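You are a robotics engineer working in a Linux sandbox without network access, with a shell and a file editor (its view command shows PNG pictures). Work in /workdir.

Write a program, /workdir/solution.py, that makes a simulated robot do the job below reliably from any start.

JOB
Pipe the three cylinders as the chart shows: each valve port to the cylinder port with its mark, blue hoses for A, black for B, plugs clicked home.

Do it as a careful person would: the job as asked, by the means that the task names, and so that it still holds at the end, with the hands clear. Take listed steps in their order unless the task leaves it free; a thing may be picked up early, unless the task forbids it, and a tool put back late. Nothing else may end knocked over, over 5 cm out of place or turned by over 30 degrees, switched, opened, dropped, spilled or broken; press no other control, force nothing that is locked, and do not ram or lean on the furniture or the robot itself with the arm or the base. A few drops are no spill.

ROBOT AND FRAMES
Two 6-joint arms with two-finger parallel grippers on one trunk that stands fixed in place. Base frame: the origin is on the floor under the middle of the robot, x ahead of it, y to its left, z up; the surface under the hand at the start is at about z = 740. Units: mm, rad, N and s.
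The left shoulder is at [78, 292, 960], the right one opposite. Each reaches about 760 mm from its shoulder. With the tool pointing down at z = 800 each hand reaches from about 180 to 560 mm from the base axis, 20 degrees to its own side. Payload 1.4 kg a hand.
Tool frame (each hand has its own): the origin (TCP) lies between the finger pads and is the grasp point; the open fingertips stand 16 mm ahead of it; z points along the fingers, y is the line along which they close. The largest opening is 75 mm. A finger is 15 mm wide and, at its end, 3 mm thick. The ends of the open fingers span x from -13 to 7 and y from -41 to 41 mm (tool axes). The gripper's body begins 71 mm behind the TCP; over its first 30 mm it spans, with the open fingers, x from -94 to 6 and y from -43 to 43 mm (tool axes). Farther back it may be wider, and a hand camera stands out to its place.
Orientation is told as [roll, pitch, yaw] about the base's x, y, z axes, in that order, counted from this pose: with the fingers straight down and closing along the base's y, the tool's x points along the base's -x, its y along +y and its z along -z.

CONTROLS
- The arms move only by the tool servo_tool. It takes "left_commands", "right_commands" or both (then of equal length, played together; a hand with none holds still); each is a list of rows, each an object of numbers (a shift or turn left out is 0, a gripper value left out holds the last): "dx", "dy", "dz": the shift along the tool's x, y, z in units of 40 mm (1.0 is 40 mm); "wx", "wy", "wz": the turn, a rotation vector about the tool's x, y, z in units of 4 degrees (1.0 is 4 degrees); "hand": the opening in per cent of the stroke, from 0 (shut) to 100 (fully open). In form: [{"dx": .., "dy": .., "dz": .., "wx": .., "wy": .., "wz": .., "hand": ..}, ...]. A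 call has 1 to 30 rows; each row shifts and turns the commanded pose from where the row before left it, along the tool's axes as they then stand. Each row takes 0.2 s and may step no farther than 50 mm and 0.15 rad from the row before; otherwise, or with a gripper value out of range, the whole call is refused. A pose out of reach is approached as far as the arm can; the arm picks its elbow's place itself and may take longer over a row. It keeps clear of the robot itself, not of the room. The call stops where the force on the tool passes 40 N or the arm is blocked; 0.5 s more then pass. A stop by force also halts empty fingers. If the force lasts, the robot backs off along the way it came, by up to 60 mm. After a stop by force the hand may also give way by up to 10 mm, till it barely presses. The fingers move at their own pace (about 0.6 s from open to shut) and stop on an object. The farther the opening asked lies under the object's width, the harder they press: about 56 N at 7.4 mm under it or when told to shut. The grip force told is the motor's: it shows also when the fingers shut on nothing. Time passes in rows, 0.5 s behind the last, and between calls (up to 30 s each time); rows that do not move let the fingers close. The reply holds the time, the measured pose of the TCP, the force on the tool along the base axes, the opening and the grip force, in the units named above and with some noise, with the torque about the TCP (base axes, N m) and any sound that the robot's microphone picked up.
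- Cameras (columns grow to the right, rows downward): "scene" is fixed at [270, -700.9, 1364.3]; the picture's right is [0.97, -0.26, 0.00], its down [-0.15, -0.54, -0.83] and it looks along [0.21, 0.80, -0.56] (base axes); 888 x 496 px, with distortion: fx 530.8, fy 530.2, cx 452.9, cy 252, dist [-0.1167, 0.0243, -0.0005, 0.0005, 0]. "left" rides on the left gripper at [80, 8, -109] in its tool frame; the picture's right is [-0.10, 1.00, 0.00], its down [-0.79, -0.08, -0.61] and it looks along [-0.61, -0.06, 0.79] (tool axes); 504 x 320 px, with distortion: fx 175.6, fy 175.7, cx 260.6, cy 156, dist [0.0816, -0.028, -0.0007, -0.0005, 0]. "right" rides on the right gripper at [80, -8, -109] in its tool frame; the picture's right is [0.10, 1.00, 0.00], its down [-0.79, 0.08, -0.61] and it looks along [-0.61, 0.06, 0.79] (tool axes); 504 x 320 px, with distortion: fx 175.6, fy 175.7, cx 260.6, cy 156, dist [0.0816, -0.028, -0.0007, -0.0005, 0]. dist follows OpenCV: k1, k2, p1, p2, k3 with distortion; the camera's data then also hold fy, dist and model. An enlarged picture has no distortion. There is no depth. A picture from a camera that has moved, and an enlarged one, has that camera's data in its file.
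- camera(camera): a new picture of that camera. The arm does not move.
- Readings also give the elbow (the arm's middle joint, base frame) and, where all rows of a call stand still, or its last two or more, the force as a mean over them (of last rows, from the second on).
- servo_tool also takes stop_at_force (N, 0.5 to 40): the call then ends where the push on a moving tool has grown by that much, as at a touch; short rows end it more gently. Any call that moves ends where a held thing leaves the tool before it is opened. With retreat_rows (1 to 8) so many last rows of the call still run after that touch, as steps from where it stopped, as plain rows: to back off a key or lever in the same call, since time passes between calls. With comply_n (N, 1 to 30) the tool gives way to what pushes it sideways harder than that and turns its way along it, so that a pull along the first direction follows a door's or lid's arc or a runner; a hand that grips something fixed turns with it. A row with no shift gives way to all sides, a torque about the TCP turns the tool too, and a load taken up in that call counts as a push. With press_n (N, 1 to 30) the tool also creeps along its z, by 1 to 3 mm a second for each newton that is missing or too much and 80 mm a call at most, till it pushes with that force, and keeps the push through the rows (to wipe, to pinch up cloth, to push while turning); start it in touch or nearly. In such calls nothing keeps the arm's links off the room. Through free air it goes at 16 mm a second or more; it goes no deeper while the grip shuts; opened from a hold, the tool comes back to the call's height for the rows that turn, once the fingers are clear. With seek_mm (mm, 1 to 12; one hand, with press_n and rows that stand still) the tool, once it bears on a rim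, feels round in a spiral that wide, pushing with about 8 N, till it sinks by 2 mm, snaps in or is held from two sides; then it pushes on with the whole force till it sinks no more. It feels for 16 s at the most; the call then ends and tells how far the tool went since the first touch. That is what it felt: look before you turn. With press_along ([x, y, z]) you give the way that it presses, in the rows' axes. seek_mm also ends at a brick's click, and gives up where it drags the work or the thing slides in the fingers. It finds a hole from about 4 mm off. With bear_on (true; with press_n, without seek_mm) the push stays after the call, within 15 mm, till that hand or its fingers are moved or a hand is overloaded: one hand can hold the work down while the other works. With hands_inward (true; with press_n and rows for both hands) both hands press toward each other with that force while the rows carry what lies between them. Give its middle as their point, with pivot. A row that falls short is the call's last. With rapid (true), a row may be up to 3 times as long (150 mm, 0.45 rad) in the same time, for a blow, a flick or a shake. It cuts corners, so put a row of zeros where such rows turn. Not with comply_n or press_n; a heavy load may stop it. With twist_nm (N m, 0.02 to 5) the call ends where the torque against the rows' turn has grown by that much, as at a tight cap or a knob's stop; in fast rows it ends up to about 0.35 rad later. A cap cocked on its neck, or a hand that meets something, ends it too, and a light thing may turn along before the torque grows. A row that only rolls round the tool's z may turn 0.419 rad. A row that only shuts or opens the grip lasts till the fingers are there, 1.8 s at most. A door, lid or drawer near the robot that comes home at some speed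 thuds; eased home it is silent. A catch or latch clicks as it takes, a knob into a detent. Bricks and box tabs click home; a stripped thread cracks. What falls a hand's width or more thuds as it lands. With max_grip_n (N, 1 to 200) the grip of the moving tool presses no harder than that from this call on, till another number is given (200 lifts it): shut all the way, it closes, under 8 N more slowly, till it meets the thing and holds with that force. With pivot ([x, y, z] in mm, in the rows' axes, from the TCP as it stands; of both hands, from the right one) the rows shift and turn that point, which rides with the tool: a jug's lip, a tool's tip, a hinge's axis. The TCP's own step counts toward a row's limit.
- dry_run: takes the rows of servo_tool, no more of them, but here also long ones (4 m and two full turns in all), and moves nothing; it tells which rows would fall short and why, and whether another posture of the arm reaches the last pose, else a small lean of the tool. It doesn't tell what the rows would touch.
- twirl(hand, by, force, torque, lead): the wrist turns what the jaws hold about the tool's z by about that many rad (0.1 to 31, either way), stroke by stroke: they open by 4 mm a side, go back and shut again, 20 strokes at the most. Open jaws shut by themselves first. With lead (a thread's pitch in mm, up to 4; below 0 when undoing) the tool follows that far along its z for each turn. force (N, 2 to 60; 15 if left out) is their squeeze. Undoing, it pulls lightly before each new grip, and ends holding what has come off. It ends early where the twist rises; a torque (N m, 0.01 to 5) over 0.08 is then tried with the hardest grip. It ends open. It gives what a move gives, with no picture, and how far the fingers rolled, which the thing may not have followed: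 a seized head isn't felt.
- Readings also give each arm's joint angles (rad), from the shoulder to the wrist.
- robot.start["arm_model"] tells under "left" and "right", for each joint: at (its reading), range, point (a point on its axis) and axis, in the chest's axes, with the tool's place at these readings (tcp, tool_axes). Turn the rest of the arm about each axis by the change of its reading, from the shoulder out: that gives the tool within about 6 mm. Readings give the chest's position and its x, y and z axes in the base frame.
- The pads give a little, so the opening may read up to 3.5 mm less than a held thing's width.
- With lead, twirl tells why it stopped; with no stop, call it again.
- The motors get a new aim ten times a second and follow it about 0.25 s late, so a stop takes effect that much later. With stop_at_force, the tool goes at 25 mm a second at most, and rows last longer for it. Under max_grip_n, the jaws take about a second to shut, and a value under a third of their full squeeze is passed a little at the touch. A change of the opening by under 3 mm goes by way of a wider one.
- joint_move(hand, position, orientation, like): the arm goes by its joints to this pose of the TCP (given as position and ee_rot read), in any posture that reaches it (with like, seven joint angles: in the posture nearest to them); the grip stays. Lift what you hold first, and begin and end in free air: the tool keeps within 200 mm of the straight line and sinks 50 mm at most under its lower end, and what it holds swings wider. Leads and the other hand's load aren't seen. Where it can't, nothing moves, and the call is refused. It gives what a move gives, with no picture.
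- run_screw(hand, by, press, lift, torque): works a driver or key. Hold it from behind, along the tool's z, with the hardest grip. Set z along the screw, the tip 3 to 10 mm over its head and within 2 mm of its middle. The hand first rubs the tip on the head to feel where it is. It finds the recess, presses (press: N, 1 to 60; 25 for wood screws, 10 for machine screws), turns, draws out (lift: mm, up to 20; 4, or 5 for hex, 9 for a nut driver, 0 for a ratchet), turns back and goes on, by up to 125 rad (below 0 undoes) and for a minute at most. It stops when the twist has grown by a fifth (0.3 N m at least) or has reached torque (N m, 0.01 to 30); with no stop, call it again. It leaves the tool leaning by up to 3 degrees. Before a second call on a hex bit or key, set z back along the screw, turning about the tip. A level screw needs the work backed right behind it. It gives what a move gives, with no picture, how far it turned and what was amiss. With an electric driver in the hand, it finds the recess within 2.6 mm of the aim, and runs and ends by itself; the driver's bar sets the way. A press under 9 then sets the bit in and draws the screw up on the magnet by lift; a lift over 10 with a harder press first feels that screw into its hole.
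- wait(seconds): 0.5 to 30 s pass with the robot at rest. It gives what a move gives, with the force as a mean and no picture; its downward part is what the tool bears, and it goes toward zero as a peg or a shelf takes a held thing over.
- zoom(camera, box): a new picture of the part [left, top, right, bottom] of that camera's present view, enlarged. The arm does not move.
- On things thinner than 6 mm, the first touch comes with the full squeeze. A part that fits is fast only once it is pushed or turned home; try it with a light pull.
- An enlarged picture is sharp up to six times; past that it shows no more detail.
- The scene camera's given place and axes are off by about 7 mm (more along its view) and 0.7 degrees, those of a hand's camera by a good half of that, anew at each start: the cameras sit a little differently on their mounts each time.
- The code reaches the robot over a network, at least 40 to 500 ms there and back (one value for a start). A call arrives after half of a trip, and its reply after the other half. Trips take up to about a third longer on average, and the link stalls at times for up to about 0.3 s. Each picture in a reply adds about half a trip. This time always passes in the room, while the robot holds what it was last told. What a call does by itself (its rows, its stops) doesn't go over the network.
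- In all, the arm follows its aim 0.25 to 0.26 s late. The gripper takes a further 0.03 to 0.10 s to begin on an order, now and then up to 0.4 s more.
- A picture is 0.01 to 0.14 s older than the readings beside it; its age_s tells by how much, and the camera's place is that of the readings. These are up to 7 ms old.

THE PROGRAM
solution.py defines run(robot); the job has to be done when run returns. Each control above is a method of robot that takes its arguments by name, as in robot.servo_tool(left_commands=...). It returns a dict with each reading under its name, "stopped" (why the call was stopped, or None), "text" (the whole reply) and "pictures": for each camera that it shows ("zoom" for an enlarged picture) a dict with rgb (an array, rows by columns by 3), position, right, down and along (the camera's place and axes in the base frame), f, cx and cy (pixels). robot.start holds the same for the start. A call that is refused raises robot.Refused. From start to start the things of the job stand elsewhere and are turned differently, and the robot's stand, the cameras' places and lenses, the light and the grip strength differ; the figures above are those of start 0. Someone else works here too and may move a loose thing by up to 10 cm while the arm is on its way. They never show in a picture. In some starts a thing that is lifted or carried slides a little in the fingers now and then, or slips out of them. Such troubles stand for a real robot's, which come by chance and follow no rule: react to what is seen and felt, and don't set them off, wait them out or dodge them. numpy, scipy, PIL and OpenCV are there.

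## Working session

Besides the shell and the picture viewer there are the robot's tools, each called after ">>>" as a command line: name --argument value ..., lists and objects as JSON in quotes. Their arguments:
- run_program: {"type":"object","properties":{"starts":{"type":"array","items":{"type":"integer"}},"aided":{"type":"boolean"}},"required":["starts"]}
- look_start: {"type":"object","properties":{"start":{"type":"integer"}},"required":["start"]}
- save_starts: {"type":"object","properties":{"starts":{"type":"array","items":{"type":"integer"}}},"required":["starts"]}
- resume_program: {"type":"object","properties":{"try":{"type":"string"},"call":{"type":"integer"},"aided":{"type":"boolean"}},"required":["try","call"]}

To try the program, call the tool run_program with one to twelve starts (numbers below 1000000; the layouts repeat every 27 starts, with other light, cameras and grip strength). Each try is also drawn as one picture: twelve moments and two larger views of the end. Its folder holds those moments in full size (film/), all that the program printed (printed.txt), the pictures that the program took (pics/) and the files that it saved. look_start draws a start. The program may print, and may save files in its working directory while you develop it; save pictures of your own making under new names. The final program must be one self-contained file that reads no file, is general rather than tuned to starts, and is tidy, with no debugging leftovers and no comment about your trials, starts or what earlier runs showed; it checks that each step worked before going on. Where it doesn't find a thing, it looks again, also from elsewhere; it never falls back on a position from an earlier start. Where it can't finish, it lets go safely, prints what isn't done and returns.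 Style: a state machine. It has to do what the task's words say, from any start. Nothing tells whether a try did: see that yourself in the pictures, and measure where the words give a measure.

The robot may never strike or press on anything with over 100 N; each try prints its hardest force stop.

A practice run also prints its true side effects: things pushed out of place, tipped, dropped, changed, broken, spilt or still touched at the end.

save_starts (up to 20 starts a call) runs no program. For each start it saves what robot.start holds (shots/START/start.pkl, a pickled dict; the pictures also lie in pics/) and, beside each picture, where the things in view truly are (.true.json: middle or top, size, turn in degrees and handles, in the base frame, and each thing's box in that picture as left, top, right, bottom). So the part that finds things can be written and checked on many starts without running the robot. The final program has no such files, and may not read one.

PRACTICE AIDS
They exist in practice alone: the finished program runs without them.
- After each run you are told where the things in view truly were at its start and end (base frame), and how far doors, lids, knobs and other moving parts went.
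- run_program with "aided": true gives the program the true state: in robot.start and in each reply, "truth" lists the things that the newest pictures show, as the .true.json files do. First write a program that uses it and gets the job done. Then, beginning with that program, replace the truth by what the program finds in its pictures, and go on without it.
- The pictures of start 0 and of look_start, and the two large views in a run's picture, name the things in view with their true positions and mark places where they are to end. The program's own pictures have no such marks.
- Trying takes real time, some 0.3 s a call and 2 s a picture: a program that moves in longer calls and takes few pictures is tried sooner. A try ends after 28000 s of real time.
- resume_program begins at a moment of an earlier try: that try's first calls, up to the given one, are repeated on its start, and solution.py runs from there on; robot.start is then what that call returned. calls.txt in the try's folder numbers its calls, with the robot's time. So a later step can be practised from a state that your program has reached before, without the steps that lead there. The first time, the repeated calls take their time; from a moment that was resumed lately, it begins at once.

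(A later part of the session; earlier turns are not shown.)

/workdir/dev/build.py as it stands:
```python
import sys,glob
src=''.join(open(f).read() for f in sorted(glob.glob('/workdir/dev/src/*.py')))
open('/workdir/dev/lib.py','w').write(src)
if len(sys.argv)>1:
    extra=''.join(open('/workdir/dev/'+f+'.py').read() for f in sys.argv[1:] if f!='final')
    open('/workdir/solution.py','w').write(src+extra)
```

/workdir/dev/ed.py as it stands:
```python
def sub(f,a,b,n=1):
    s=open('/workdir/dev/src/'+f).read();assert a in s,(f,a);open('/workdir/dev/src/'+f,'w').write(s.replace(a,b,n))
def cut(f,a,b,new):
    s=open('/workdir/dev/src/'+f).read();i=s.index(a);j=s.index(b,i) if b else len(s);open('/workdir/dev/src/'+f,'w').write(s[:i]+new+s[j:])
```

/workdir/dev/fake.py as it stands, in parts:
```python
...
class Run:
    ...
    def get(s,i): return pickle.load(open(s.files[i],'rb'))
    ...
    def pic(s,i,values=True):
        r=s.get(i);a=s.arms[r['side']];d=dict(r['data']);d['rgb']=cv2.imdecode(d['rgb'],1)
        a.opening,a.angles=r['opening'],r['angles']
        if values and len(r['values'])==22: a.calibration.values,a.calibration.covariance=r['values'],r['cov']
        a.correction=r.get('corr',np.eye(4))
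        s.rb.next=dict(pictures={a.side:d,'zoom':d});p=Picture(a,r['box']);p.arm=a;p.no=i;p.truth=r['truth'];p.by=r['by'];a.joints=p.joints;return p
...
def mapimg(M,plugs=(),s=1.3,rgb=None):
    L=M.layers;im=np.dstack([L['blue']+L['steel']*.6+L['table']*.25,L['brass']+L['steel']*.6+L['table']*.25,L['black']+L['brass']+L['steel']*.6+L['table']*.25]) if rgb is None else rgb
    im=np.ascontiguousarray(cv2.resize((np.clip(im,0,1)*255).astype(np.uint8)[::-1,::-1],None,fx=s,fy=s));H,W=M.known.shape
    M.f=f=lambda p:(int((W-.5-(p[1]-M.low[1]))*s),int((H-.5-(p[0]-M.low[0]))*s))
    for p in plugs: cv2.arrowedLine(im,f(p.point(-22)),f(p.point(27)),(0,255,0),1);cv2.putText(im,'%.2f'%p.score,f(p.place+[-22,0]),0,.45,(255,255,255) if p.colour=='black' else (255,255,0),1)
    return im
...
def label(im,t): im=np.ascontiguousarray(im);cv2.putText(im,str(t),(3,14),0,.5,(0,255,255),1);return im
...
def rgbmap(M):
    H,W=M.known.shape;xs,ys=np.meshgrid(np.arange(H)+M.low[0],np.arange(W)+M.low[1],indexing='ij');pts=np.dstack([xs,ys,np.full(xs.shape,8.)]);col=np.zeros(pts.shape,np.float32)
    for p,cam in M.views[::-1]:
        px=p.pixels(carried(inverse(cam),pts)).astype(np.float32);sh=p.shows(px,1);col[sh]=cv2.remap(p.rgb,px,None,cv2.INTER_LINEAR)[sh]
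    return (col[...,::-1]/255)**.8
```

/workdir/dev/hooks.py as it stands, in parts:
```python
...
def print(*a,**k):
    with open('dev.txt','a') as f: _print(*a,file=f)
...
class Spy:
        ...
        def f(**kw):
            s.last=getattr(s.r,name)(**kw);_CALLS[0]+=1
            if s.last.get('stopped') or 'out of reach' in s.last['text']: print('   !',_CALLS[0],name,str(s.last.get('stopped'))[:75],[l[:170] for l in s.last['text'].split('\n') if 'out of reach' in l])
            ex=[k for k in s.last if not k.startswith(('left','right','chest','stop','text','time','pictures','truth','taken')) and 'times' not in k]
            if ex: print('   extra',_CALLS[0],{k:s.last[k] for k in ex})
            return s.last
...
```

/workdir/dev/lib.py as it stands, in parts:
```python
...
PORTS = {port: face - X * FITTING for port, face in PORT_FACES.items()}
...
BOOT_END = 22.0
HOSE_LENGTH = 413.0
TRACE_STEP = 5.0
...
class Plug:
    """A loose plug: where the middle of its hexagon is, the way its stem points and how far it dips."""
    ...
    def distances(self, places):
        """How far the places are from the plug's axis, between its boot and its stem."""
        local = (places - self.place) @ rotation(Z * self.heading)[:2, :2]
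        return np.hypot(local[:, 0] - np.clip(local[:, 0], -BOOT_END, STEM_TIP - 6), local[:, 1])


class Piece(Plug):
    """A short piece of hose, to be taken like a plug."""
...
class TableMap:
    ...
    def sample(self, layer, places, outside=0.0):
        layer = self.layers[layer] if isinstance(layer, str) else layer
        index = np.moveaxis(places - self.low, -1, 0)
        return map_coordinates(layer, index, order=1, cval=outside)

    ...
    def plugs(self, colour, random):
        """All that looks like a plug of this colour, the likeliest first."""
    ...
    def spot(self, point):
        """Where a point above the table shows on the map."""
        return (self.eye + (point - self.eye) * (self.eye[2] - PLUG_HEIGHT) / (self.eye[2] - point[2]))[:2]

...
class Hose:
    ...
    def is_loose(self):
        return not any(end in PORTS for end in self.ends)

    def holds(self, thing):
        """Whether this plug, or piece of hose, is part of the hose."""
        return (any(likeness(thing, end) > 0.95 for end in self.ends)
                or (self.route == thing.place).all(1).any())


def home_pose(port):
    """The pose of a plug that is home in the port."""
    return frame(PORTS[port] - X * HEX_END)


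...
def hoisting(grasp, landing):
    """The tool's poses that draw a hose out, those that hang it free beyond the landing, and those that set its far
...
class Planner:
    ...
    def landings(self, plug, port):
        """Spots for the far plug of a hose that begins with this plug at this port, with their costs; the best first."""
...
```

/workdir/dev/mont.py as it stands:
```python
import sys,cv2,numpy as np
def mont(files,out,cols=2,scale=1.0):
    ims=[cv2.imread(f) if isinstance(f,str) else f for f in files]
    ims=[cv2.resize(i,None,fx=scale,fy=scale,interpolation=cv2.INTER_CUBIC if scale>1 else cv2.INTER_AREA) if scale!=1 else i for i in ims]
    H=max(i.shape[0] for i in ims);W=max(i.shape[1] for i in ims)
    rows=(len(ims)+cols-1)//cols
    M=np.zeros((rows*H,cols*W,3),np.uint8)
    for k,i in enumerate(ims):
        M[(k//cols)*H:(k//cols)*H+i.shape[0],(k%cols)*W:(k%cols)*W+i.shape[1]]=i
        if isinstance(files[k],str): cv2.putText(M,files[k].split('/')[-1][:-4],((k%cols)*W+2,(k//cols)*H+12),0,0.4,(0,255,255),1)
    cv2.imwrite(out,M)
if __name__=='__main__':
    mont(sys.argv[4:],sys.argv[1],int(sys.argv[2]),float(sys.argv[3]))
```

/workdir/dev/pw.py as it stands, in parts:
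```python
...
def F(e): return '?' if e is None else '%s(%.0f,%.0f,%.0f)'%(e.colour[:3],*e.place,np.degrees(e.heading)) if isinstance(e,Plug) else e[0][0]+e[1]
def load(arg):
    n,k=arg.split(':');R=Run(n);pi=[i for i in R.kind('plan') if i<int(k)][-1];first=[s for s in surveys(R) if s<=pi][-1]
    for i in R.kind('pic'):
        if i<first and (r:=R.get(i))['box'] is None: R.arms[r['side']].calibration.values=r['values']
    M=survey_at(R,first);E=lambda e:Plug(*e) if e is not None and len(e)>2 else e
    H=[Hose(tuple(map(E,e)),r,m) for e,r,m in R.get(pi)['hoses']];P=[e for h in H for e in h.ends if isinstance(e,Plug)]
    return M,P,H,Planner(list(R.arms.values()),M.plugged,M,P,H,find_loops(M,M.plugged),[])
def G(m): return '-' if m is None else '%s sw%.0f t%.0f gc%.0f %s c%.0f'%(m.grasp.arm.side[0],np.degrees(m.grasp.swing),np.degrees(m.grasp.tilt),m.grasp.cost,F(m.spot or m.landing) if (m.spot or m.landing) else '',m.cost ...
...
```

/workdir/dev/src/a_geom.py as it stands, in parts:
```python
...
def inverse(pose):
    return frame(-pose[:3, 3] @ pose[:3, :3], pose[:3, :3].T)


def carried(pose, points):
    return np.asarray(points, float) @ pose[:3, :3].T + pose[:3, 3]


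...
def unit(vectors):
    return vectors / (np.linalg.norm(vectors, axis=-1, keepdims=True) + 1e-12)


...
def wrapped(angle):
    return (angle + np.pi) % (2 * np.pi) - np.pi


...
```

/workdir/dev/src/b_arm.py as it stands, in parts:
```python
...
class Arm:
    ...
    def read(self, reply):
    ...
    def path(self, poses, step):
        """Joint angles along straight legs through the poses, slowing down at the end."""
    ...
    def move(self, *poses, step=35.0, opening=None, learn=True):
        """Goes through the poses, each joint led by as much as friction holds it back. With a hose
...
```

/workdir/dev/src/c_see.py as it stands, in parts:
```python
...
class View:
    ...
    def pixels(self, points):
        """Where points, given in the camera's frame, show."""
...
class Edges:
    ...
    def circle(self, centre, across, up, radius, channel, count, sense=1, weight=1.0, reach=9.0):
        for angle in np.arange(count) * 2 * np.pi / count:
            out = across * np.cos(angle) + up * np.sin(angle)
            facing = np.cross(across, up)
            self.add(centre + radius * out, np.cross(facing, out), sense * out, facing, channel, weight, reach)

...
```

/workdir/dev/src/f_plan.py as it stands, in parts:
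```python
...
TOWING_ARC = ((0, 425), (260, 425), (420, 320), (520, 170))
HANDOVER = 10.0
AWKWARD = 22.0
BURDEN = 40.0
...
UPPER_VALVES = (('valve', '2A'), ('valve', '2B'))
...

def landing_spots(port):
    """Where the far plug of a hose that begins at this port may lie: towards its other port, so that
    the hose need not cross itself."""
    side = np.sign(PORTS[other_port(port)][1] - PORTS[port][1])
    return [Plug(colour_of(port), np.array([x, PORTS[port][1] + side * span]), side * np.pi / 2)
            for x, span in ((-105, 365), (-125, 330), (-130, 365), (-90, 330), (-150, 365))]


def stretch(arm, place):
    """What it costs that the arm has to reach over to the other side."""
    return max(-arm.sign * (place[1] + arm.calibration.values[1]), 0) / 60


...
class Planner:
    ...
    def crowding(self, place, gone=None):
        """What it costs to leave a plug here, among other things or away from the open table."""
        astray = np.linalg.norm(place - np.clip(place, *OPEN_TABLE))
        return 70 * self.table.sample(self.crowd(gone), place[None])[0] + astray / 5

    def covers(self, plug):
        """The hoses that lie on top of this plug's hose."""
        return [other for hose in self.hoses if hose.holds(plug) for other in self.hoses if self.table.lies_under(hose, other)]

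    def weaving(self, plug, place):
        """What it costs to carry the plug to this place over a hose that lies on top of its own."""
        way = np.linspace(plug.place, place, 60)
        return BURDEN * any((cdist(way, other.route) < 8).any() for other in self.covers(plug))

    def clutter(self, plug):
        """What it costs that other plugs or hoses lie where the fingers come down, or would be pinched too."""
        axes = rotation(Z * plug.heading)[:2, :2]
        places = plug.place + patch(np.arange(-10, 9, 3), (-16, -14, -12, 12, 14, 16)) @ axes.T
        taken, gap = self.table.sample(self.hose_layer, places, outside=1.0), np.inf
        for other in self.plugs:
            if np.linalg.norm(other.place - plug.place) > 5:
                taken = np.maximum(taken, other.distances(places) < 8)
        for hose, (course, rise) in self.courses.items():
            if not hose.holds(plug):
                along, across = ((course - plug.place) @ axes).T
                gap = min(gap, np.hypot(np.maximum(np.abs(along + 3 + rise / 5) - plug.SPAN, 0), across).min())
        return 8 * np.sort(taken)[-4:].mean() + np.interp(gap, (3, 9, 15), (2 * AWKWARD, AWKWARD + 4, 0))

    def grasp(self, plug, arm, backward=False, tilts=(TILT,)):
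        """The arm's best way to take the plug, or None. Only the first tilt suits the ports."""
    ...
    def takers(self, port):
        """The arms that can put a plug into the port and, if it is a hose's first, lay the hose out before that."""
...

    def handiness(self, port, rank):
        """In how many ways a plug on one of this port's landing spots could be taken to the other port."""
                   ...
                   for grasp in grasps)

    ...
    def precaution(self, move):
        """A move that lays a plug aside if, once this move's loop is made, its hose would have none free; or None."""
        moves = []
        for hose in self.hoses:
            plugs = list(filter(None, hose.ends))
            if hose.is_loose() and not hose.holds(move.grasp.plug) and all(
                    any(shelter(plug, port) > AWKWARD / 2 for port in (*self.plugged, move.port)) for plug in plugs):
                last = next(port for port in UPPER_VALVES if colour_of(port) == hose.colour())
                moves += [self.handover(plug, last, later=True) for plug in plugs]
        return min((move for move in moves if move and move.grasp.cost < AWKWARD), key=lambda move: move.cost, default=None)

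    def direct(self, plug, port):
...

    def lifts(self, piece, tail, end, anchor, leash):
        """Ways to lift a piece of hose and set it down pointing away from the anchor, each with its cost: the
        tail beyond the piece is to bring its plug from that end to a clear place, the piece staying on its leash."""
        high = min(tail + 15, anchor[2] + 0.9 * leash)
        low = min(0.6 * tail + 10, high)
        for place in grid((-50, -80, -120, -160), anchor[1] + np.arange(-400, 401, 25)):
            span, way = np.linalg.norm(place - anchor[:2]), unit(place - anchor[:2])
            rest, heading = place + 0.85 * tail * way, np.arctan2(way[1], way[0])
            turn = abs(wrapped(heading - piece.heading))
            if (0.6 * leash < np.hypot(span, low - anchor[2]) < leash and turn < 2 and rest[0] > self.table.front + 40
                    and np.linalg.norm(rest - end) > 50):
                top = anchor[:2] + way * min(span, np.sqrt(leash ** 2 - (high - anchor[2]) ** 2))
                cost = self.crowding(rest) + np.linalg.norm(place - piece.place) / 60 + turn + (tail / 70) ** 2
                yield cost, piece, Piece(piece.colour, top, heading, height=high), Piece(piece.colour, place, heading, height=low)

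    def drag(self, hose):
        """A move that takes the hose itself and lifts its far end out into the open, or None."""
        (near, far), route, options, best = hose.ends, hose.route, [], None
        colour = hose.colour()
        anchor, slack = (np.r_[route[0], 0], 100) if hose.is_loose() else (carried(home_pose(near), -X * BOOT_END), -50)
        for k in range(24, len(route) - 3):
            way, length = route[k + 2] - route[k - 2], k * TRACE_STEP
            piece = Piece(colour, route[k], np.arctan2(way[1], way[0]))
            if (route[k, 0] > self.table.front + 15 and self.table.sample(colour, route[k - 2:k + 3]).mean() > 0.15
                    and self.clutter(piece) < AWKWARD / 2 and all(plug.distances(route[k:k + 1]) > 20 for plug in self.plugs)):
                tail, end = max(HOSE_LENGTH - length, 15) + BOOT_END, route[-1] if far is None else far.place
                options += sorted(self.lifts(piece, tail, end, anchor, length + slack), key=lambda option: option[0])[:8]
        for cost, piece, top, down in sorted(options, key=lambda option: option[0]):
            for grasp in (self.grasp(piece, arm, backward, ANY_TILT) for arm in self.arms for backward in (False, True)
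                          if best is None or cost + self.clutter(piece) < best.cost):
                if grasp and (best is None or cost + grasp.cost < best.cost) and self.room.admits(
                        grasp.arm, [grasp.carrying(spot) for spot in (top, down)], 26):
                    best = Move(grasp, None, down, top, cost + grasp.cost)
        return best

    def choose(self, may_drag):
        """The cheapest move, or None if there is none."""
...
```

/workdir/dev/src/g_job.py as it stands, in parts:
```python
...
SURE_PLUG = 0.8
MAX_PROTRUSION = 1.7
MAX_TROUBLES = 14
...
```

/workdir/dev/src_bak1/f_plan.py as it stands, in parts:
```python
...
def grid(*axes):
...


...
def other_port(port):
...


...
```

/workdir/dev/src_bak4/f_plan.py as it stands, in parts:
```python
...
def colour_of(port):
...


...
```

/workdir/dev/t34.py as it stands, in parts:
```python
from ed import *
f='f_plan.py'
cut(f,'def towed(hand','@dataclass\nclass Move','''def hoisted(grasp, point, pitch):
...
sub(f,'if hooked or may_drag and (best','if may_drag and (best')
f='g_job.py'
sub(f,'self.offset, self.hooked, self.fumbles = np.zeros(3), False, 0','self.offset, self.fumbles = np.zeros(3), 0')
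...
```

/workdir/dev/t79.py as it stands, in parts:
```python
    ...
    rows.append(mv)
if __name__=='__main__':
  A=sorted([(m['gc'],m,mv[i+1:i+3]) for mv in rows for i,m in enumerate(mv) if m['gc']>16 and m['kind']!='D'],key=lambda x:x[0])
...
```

View /workdir/v/a.png

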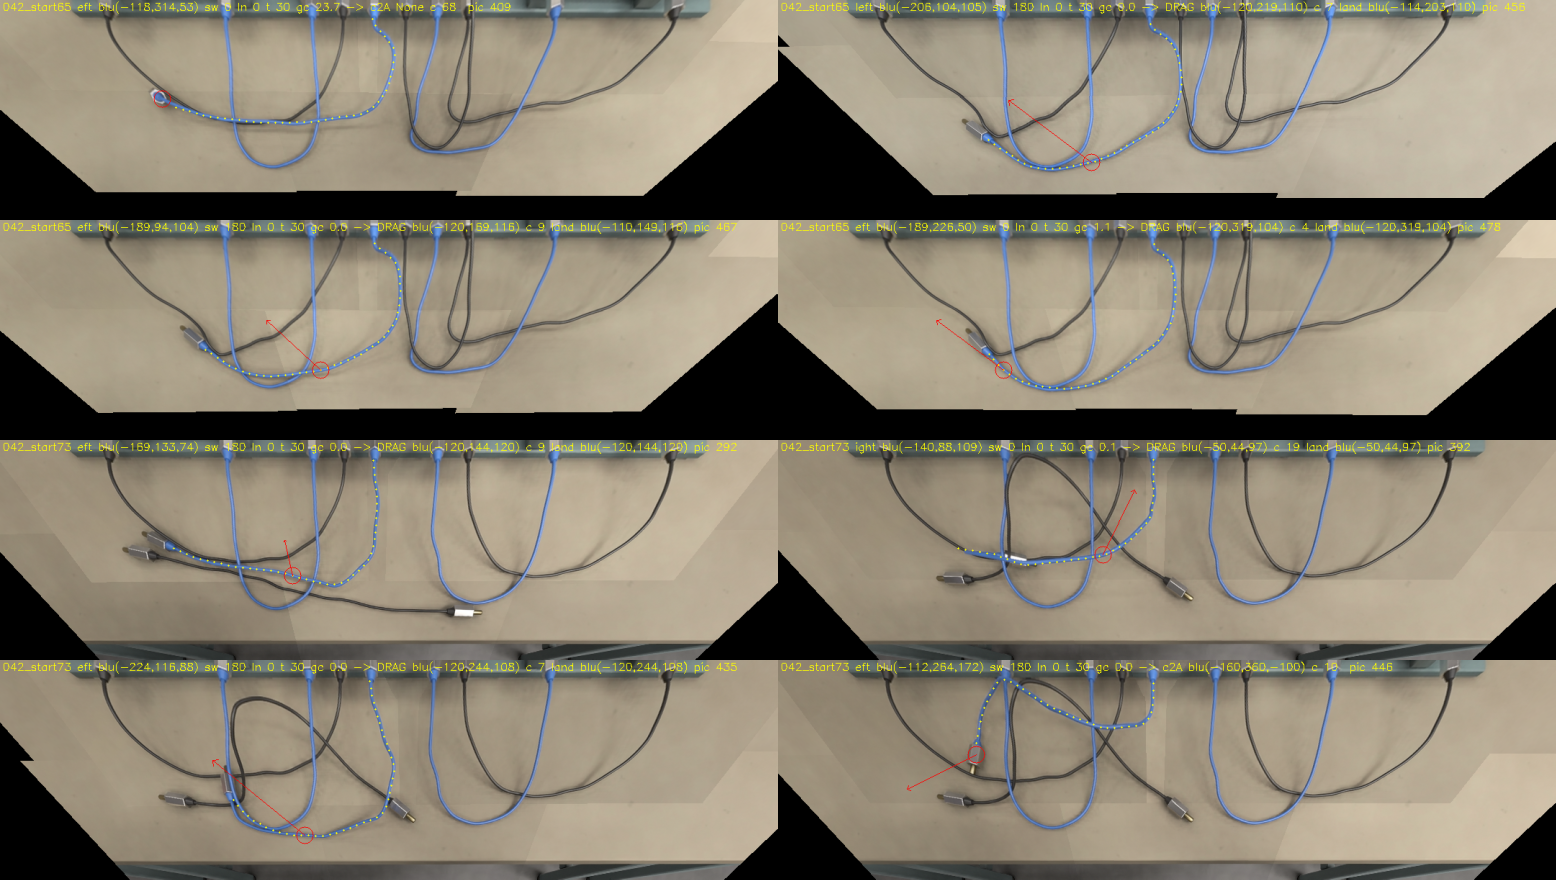

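```bash
cd /workdir/dev; cp -r src src_bak11; cat > /tmp/e.py <<'E'
from ed import *
sub('g_job.py','MAX_PROTRUSION = 1.7','MAX_PROTRUSION = 0.8')
cut('f_plan.py','def landing_spots','def stretch','''def landing_spots(port):
    """Where the far plug of a hose that begins at this port may lie: towards its other port, so that
    the hose need not cross itself, and for the last hoses well in front of the other loops."""
    side = np.sign(PORTS[other_port(port)][1] - PORTS[port][1])
    return [Plug(colour_of(port), np.array([x, PORTS[port][1] + side * span]), side * np.pi / 2)
            for x, span in (LAST_LANDINGS if port in UPPER_VALVES else LANDINGS)]


''')
sub('f_plan.py','HANDOVER = 10.0\n','''LANDINGS = ((-105, 365), (-125, 330), (-130, 365), (-90, 330), (-150, 365))
LAST_LANDINGS = ((-170, 365), (-150, 365), (-190, 365), (-130, 365), (-105, 365))
HANDOVER = 10.0
CROSSING = 6.0
''')
cut('f_plan.py','    def weaving','    def clutter','''    def weaving(self, plug, place):
        """What it costs to carry the plug to this place over other hoses, above all over one that lies on its own."""
        way = np.linspace(plug.place, place, 60)
        return sum(BURDEN if hose in self.covers(plug) else CROSSING if hose.is_loose() else CROSSING / 4
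                   for hose in self.courses if (cdist(way, hose.route) < 8).any() and not hose.holds(plug))

''')
sub('f_plan.py','''        return min((move for move in moves if move and move.grasp.cost < AWKWARD), key=lambda move: move.cost, default=None)
''','''        harmless = [move for move in filter(None, moves)
                    if move.grasp.cost < AWKWARD / 2 and self.weaving(move.grasp.plug, move.spot.place) < CROSSING]
        return min(harmless, key=lambda move: move.cost, default=None)
''')
cut('f_plan.py','    def lifts(','        for cost, piece, top, down in sorted','''    def lifts(self, hose, piece, length):
        """Ways to lift the piece that lies so far along a hose and set it down again, each with its cost: the tail beyond
        it is to bring its plug to a clear place. A loose hose goes high enough to shed the loops, and is let go where it
        cannot fall on the rig; a begun one stays on its leash."""
        (near, far), loose = hose.ends, hose.is_loose()
        anchor = np.r_[hose.route[0], 0] if loose else carried(home_pose(near), -X * BOOT_END)
        tail, leash = max(HOSE_LENGTH - length, 15) + BOOT_END, length + (100 if loose else -50)
        high = min(tail + 15 + loose * np.interp(tail, (60, 90), (0, 100)), anchor[2] + 0.9 * leash)
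        low = min(0.6 * tail + 10, high)
        for place in grid((-50, -80, -120, -160), anchor[1] + np.arange(-400, 401, 25)):
            span, way = np.linalg.norm(place - anchor[:2]), unit(place - anchor[:2])
            rest, heading = place + 0.85 * tail * way, np.arctan2(way[1], way[0])
            turn = abs(wrapped(heading - piece.heading))
            if (0.6 * leash < np.hypot(span, low - anchor[2]) < leash and turn < 2 and rest[0] > self.table.front + 40
                    and np.linalg.norm(rest - (hose.route[-1] if far is None else far.place)) > 50):
                top = anchor[:2] + way * min(span, np.sqrt(leash ** 2 - (high - anchor[2]) ** 2))
                cost = self.crowding(rest) + np.linalg.norm(place - piece.place) / 60 + turn + (tail / 70) ** 2
                yield (cost + loose * max(place[0] + low + 50, 0) / 5, piece,
                       Piece(piece.colour, top, heading, height=high), Piece(piece.colour, place, heading, height=low))

    def drag(self, hose):
        """A move that takes the hose itself and lifts its far end out into the open, or None."""
        colour, route, options, best = hose.colour(), hose.route, [], None
        for k in range(24, len(route) - 3):
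            way = route[k + 2] - route[k - 2]
            piece = Piece(colour, route[k], np.arctan2(way[1], way[0]))
            if (self.table.front + 15 < route[k, 0] < -20 and self.table.sample(colour, route[k - 2:k + 3]).mean() > 0.15
                    and self.clutter(piece) < AWKWARD / 2 and all(plug.distances(route[k:k + 1]) > 20 for plug in self.plugs)):
                options += sorted(self.lifts(hose, piece, k * TRACE_STEP), key=lambda option: option[0])[:8]
''')
E
PYTHONPATH=. python3 /tmp/e.py; python3 build.py; cat > t82.py <<'E'
from pw import *
from t79 import rows
from multiprocessing import Pool
def job(m):
    try: M,P,H,PL=load('%s:%d'%(m['run'].replace('/','_start'),m['pic']))
    except Exception as e: return repr(e)
    t=time.time();r=PL.choose(True)
    return '%s:%d %s n%d -> %s %s %s %.0fs'%(m['run'],m['pic'],m['kind'],m['n'],r and F(r.grasp.plug),r and r.port and F(r.port),G(r),time.time()-t)+('' if m['kind']!='hoist' else ' takers '+str([''.join(a.side[0] for a in PL.takers(p)) for p in UPPER_VALVES])+str([[PL.handiness(p,k) for k in range(3)] for p in UPPER_VALVES]).replace(', ',''))
if __name__=='__main__':
    ms=[m for mv in rows for m in mv if eval(sys.argv[1])]
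    with Pool(2) as P:
        for l in P.imap(job,ms): print(l)
E
time python3 t82.py "m['run'][:3]=='042' and (m['kind']=='P' or m['kind']=='hoist' and m['n']==8)" | sed 's/np.int64//g' | cut -c5-150
```

```text
65:283 hoist n8 -> bla(-106,2,-9) v2B r sw0 t30 gc0 bla(-170,-384,-90) c56 1s takers ['l', 'r'][[222][222]]
66:216 P n6 -> bla(-42,287,88) v2B l sw-12 t30 gc1 bla(-160,330,35) c24 2s
66:376 hoist n8 -> blu(-97,164,100) v2A l sw-24 t30 gc3 blu(-130,384,90) c20 2s takers ['l', 'r'][[222][222]]
67:197 P n4 -> bla(-124,305,94) v2B l sw-12 t30 gc1 bla(-185,300,0) c19 7s
67:216 P n4 -> blu(-125,139,68) v2A l sw0 t30 gc0 blu(-185,300,70) c10 5s
67:261 P n4 -> blu(-162,109,89) v2A l sw-24 t6 gc4 blu(-135,360,70) c14 3s
67:358 P n6 -> blu(-185,308,79) v1A l sw0 t30 gc0 blu(-125,425,90) c64 2s
67:554 hoist n8 -> blu(-156,438,87) v2A l sw0 t30 gc0 blu(-170,384,90) c29 2s takers ['l', 'r'][[111][222]]
68:344 P n6 -> bla(-125,302,98) v2B l sw0 t30 gc0 bla(-185,330,100) c23 2s
68:381 P n6 -> blu(-122,136,84) v2A l sw-24 t30 gc3 blu(-135,360,70) c14 4s
68:430 P n6 -> bla(-166,-124,-89) None r sw180 t30 gc0 bla(-120,-94,-82) c4 2s
68:627 hoist n8 -> blu(-163,226,89) v2A l sw-12 t30 gc1 blu(-170,384,90) c5 1s takers ['l', 'r'][[222][222]]
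69:262 P n6 -> blu(-212,158,72) v2A r sw0 t30 gc0 blu(-185,330,70) c10 2s
69:325 hoist n8 -> bla(-218,-199,-91) v2B r sw0 t30 gc0 bla(-170,-384,-90) c5 1s takers ['lr', 'r'][[111][222]]
70:308 hoist n8 -> bla(-228,-182,-99) v2B r sw12 t30 gc1 bla(-170,-384,-90) c17 2s takers ['l', 'r'][[111][222]]
71:320 P n6 -> bla(-96,-135,-96) v2B r sw180 t30 gc7 bla(-110,-270,-100) c17 2s
71:333 P n6 -> blu(-198,-167,-88) v3A r sw12 t30 gc8 blu(-130,-422,-90) c38 2s
71:370 P n6 -> bla(-110,-218,-75) v2B r sw0 t30 gc1 bla(-185,-330,-70) c13 2s
71:437 hoist n8 -> bla(-192,-341,-110) v2B r sw12 t30 gc1 bla(-170,-384,-90) c5 1s takers ['l', 'r'][[222][222]]
72:240 P n6 -> blu(-186,-292,-77) v2A r sw0 t30 gc0 blu(-185,-360,0) c20 2s
72:316 hoist n8 -> bla(-161,-33,-20) v2B r sw0 t30 gc5 bla(-130,-384,-90) c19 2s takers ['l', 'r'][[222][222]]
73:267 hoist n8 -> blu(-131,-1,47) v2A l sw-24 t30 gc4 blu(-190,384,90) c27 2s takers ['l', 'r'][[111][222]]
74:467 P n6 -> bla(-61,-224,-86) v2B r sw12 t30 gc1 bla(-110,-270,-70) c11 3s
74:536 hoist n8 -> bla(-197,-372,-90) v2B r sw0 t30 gc0 bla(-170,-384,-90) c4 2s takers ['l', 'r'][[222][222]]
real	0m48.737s
user	1m9.136s
sys	0m2.831s
```

```bash
cd /workdir/dev; python3 - <<'E'
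from pw import *
ims=[]
for a in('042_start68:381','042_start67:261','042_start66:376','042_start72:316'):
    M,P,H,PL=load(a);im=mapimg(M,P,1.0,rgbmap(M))
    for k,h in enumerate(H):
        print(a,[F(e) for e in h.ends],round(h.margin))
        for q in h.route[::2]: cv2.circle(im,M.f(q),1,[(0,255,255),(0,0,255),(255,255,255),(255,0,255)][k%4],-1)
    ims.append(cv2.resize(im[:305,20:-20],None,fx=.72,fy=.72,interpolation=cv2.INTER_AREA))
    if len(M.plugged)==8:
        m=PL.choose(True);print([(round(c,1),s.place,hoisting(m.grasp,s) is not None) for c,s in PL.landings(m.grasp.plug,m.port)])
mont(ims,'/workdir/v/a.png',2)
E
```

```text
042_start68:381 ['blu(-154,-323,-94)', 'blu(-122,136,84)'] 40
042_start68:381 ['bla(-165,254,90)', '?'] 0
042_start68:381 ['bla(-187,331,104)', '?'] 0
042_start67:261 ['blu(-184,310,72)', 'blu(-128,-134,-80)'] 94
042_start67:261 ['blu(-162,109,89)', 'blu(-129,-344,-92)'] 94
042_start67:261 ['bla(-103,106,81)', 'bla(-189,-336,-88)'] 54
042_start67:261 ['bla(-39,353,92)', '?'] 0
042_start66:376 ['blu(-164,-1,6)', 'blu(-97,164,100)'] 40
042_start66:376 ['bla(-161,364,71)', '?'] 0
[(np.float64(6.7), array([-130.,  384.]), True), (np.float64(7.4), array([-190.,  384.]), True), (np.float64(8.0), array([-105.,  384.]), True), (np.float64(10.8), array([-150.,  384.]), True), (np.float64(13.3), array([-170.,  384.]), True)]
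042_start72:316 ['blu(-185,-362,-20)', 'blu(-216,32,77)'] 40
042_start72:316 ['bla(-157,333,91)', 'bla(-161,-33,-20)'] 40
[(np.float64(6.4), array([-130., -384.]), True), (np.float64(6.5), array([-150., -384.]), True), (np.float64(8.4), array([-105., -384.]), True), (np.float64(12.8), array([-170., -384.]), True), (np.float64(17.4), array([-190., -384.]), True)]
```

View /workdir/v/a.png

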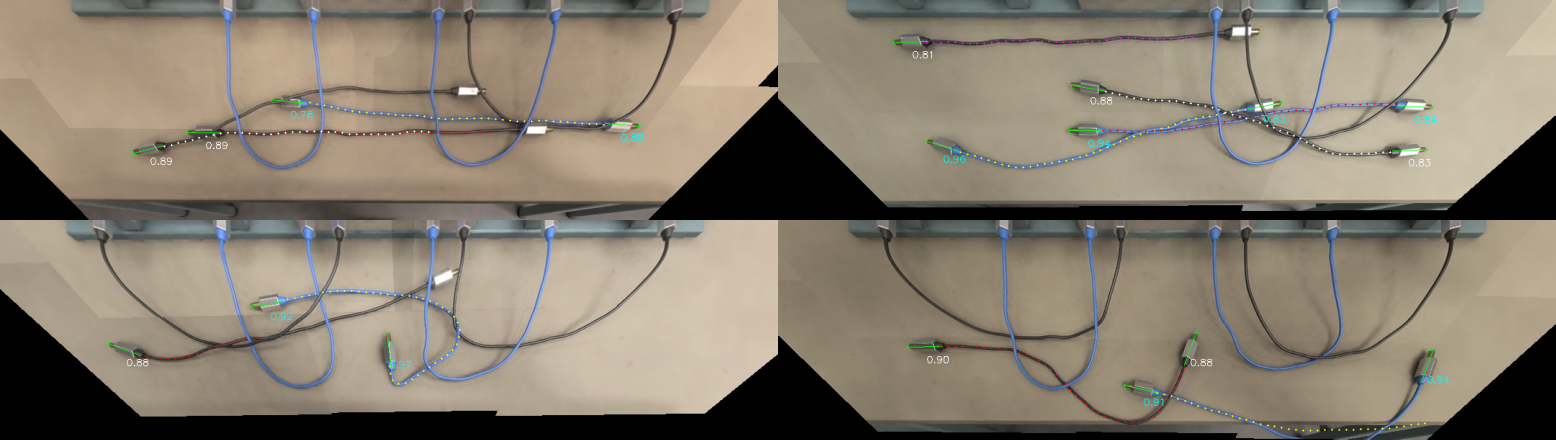

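```bash
cd /workdir/dev; grep -B24 "pic 381" ../runs/042_start68/dev.txt | grep -E "fit count|count " | cut -c1-120; python3 - <<'E'
from pw import *
M,P,H,PL=load('042_start68:381')
print([F(p)+'%.2f'%p.score for p in M.plugs('black',np.random.default_rng(0))])
import re,collections
c=collections.Counter()
for f in glob.glob('/workdir/runs/042*/dev.txt'):
    for m in re.findall(r'count \d+ unseen (\d) (\d)',open(f).read()): c[m]+=1
print(c)
E
```

```text
   fit count 356 0.29 [ -1.3  -0.    0.1  10.4 -14.5   3.5] bla(-157,-204,-99|0.74)
   fit count 356 0.28 [ -9.5  -5.9  -0.5  10.9 -11.4   5.4] bla(-157,-204,-99|0.74)
   fit count 356 0.32 [-13.5  -9.6  25.7   0.2  -4.3  -5.5] bla(-157,-204,-99|0.74)
   fit count 360 0.35 [-1.3  0.7 -2.7  3.1  9.4  0.9] bla(-108,-110,-90|0.70)
   fit count 360 0.40 [-8.  -8.3  0.5  7.6  4.8  5.5] bla(-108,-110,-90|0.70)
   fit count 360 0.39 [-5.3 -3.   7.4  1.6  1.8  1.5] bla(-108,-110,-90|0.70)
   fit count 364 0.31 [-4.6  3.7  0.7 -3.1 -9.8  4.5] bla(-163,-165,116|0.64)
   fit count 364 0.31 [  1.    5.7  -1.7  -4.2 -15.4   2. ] bla(-163,-165,116|0.64)
   fit count 364 0.32 [ -4.8   3.6  -3.   11.1 -18.5  14.6] bla(-163,-165,116|0.64)
   fit count 368 0.28 [ 0.2  6.  -6.   4.5 16.8 -5.2] bla(-174,292,-66|0.61)
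   fit count 368 0.30 [ 7.3  2.9 -5.5  5.4  6.8 -4.5] bla(-174,292,-66|0.61)
   fit count 368 0.32 [ -2.7   7.5 -17.    0.2  -4.8  -2. ] bla(-174,292,-66|0.61)
   fit count 372 0.25 [ 5.2  1.9  1.  -6.2  4.  10. ] bla(-161,-192,-114|0.57)
   fit count 372 0.29 [ -3.1 -10.4   9.7   9.4 -14.5   1.2] bla(-161,-192,-114|0.57)
   fit count 372 0.35 [-0.2 -2.7  1.7 19.9 -0.9  0.5] bla(-161,-192,-114|0.57)
   fit count 376 0.21 [-9.1  2.  -0.8 -2.6 -2.8 11.7] bla(-150,-169,52|0.54)
   fit count 376 0.28 [ 7.7 20.9  8.6  4.9  0.2  9.3] bla(-150,-169,52|0.54)
   fit count 376 0.29 [ -1.9 -15.2 -18.4   9.4   8.5   5.2] bla(-150,-169,52|0.54)
   count 4 unseen 0 2
['bla(-165,254,90)0.89', 'bla(-188,331,103)0.89', 'bla(-157,-204,-99)0.74', 'bla(-108,-110,-91)0.70', 'bla(-158,249,-52)0.71', 'bla(-163,-165,116)0.64', 'bla(-167,243,-87)0.60', 'bla(-174,292,-66)0.61', 'bla(-176,281,112)0.55', 'bla(-166,219,-89)0.55', 'bla(-170,261,108)0.56', 'bla(-150,-169,52)0.53', 'bla(-161,-192,-115)0.57', 'bla(-14,-394,-5)0.54']
Counter({('0', '0'): 124, ('0', '1'): 47, ('0', '2'): 9, ('1', '0'): 3, ('3', '0'): 3, ('2', '0'): 3})
```

```bash
cd /workdir/dev; cat > t83.py <<'E'
from fake import *
import re,collections
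C=[]
for d in sorted(glob.glob('/workdir/runs/042*')+glob.glob('/workdir/runs/039*')):
    g=collections.defaultdict(list);seen=[]
    for m in re.finditer(r'fit count (\d+) ([\d.]+) \[(.*?)\] (bl.)\((-?\d+),(-?\d+),(-?\d+)\|([\d.]+)\)',open(d+'/dev.txt').read()): g[int(m[1])].append(m)
    for no,ms in g.items():
        s=[float(m[2]) for m in ms];m=ms[0];ok=s[0]>=.37 or len(s)>2 and s[2]>.44;p=np.array([m[5],m[6]],float)
        if not ok and float(m[8])>=0.66 and not any(np.linalg.norm(p-q)<8 for q in seen):
            seen.append(p);C.append((float(m[8]),os.path.basename(d),no,s[0],np.array(m[3].split(),float),m[4]))
print(len(C));ims=[]
for sc,d,no,s,tw,col in sorted(C,key=lambda c:-c[0])[:60]:
    R=Run(d);f=R.get(no+1);p=R.pic(no);seen=inverse(f['camera'])@f['expected']
    im=p.rgb[:,:,::-1].astype(np.uint8).copy();px=p.pixels(carried(seen,np.outer([-22,0,27],X)))
    for q,c in zip(px[::2],((0,0,255),(0,255,0))): cv2.circle(im,(int(q[0]),int(q[1])),3,c,-1)
    c=px[1].astype(int);im=np.pad(im,((200,200),(200,200),(0,0)))[c[1]+100:c[1]+300,c[0]+80:c[0]+320]
    ims.append(label(cv2.resize(cv2.rotate(im,cv2.ROTATE_180),(156,130),interpolation=cv2.INTER_AREA),'%.2f %.2f %.0f %.0f'%(sc,s,np.hypot(*tw[:2]),tw[5])))
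mont(ims,'/workdir/v/a.png',10)
E
python3 t83.py
```

```text
47
```

View /workdir/v/a.png

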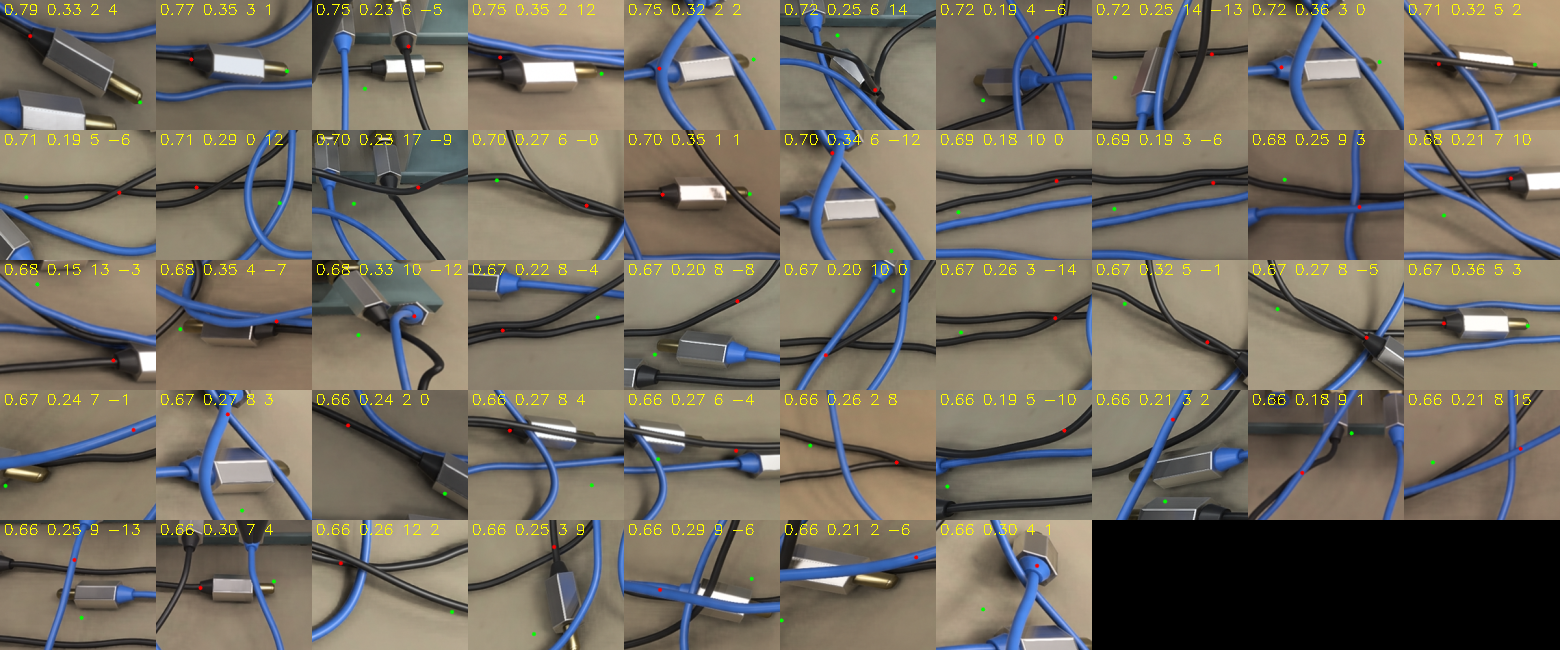

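```bash
cd /workdir/dev; ls; wc -l src/*; ls ../runs | tail -5; cat build.py
```

```text
ba.py
ba2.py
ba3.py
base0.py
base1.py
build.py
dv.py
ed.py
exp1.py
exp2.py
exp3.py
exp4.py
fake.py
fm.py
fv.py
gs.py
held_data.py
hooks.py
hv.py
ins.py
kf.py
kf2.py
kf3.py
kin.py
ld.py
lg
lib.py
lib_old.py
lim.py
lv.py
mont.py
mv.py
one.py
pl.py
pre_ins.py
probe.py
pw.py
r1.py
r2.py
rv.py
sc.py
scene.py
sol037.py
sol039.py
sol042.py
src
src_bak1
src_bak10
src_bak11
src_bak2
src_bak3
src_bak4
src_bak5
src_bak6
src_bak7
src_bak8
src_bak9
st.py
sv.py
t1.py
t10.py
t11.py
t12.py
t13.py
t14.py
t15.py
t16.py
t17.py
t18.py
t19.py
t2.py
t20.py
t21.py
t22.py
t23.py
t24.py
t25.py
t26.py
t27.py
t28.py
t29.py
t3.py
t30.py
t31.py
t32.py
t33.py
t34.py
t35.py
t36.py
t37.py
t38.py
t39.py
t4.py
t40.py
t41.py
t42.py
t43.py
t44.py
t45.py
t46.py
t47.py
t48.py
t49.py
t5.py
t50.py
t51.py
t52.py
t53.py
t54.py
t55.py
t56.py
t57.py
t58.py
t59.py
t6.py
t60.py
t61.py
t62.py
t63.py
t64.py
t65.py
t66.py
t67.py
t68.py
t69.py
t7.py
t70.py
t71.py
t72.py
t73.py
t74.py
t75.py
t76.py
t77.py
t78.py
t79.py
t8.py
t80.py
t81.py
t82.py
t83.py
t9.py
    97 src/a_geom.py
   244 src/b_arm.py
   205 src/c_see.py
   155 src/d_rig.py
   331 src/e_table.py
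   142 src/e_zplug.py
   427 src/f_plan.py
   460 src/g_job.py
  2061 total
042_start70
042_start71
042_start72
042_start73
042_start74
import sys,glob
src=''.join(open(f).read() for f in sorted(glob.glob('/workdir/dev/src/*.py')))
open('/workdir/dev/lib.py','w').write(src)
if len(sys.argv)>1:
    extra=''.join(open('/workdir/dev/'+f+'.py').read() for f in sys.argv[1:] if f!='final')
    open('/workdir/solution.py','w').write(src+extra)
```

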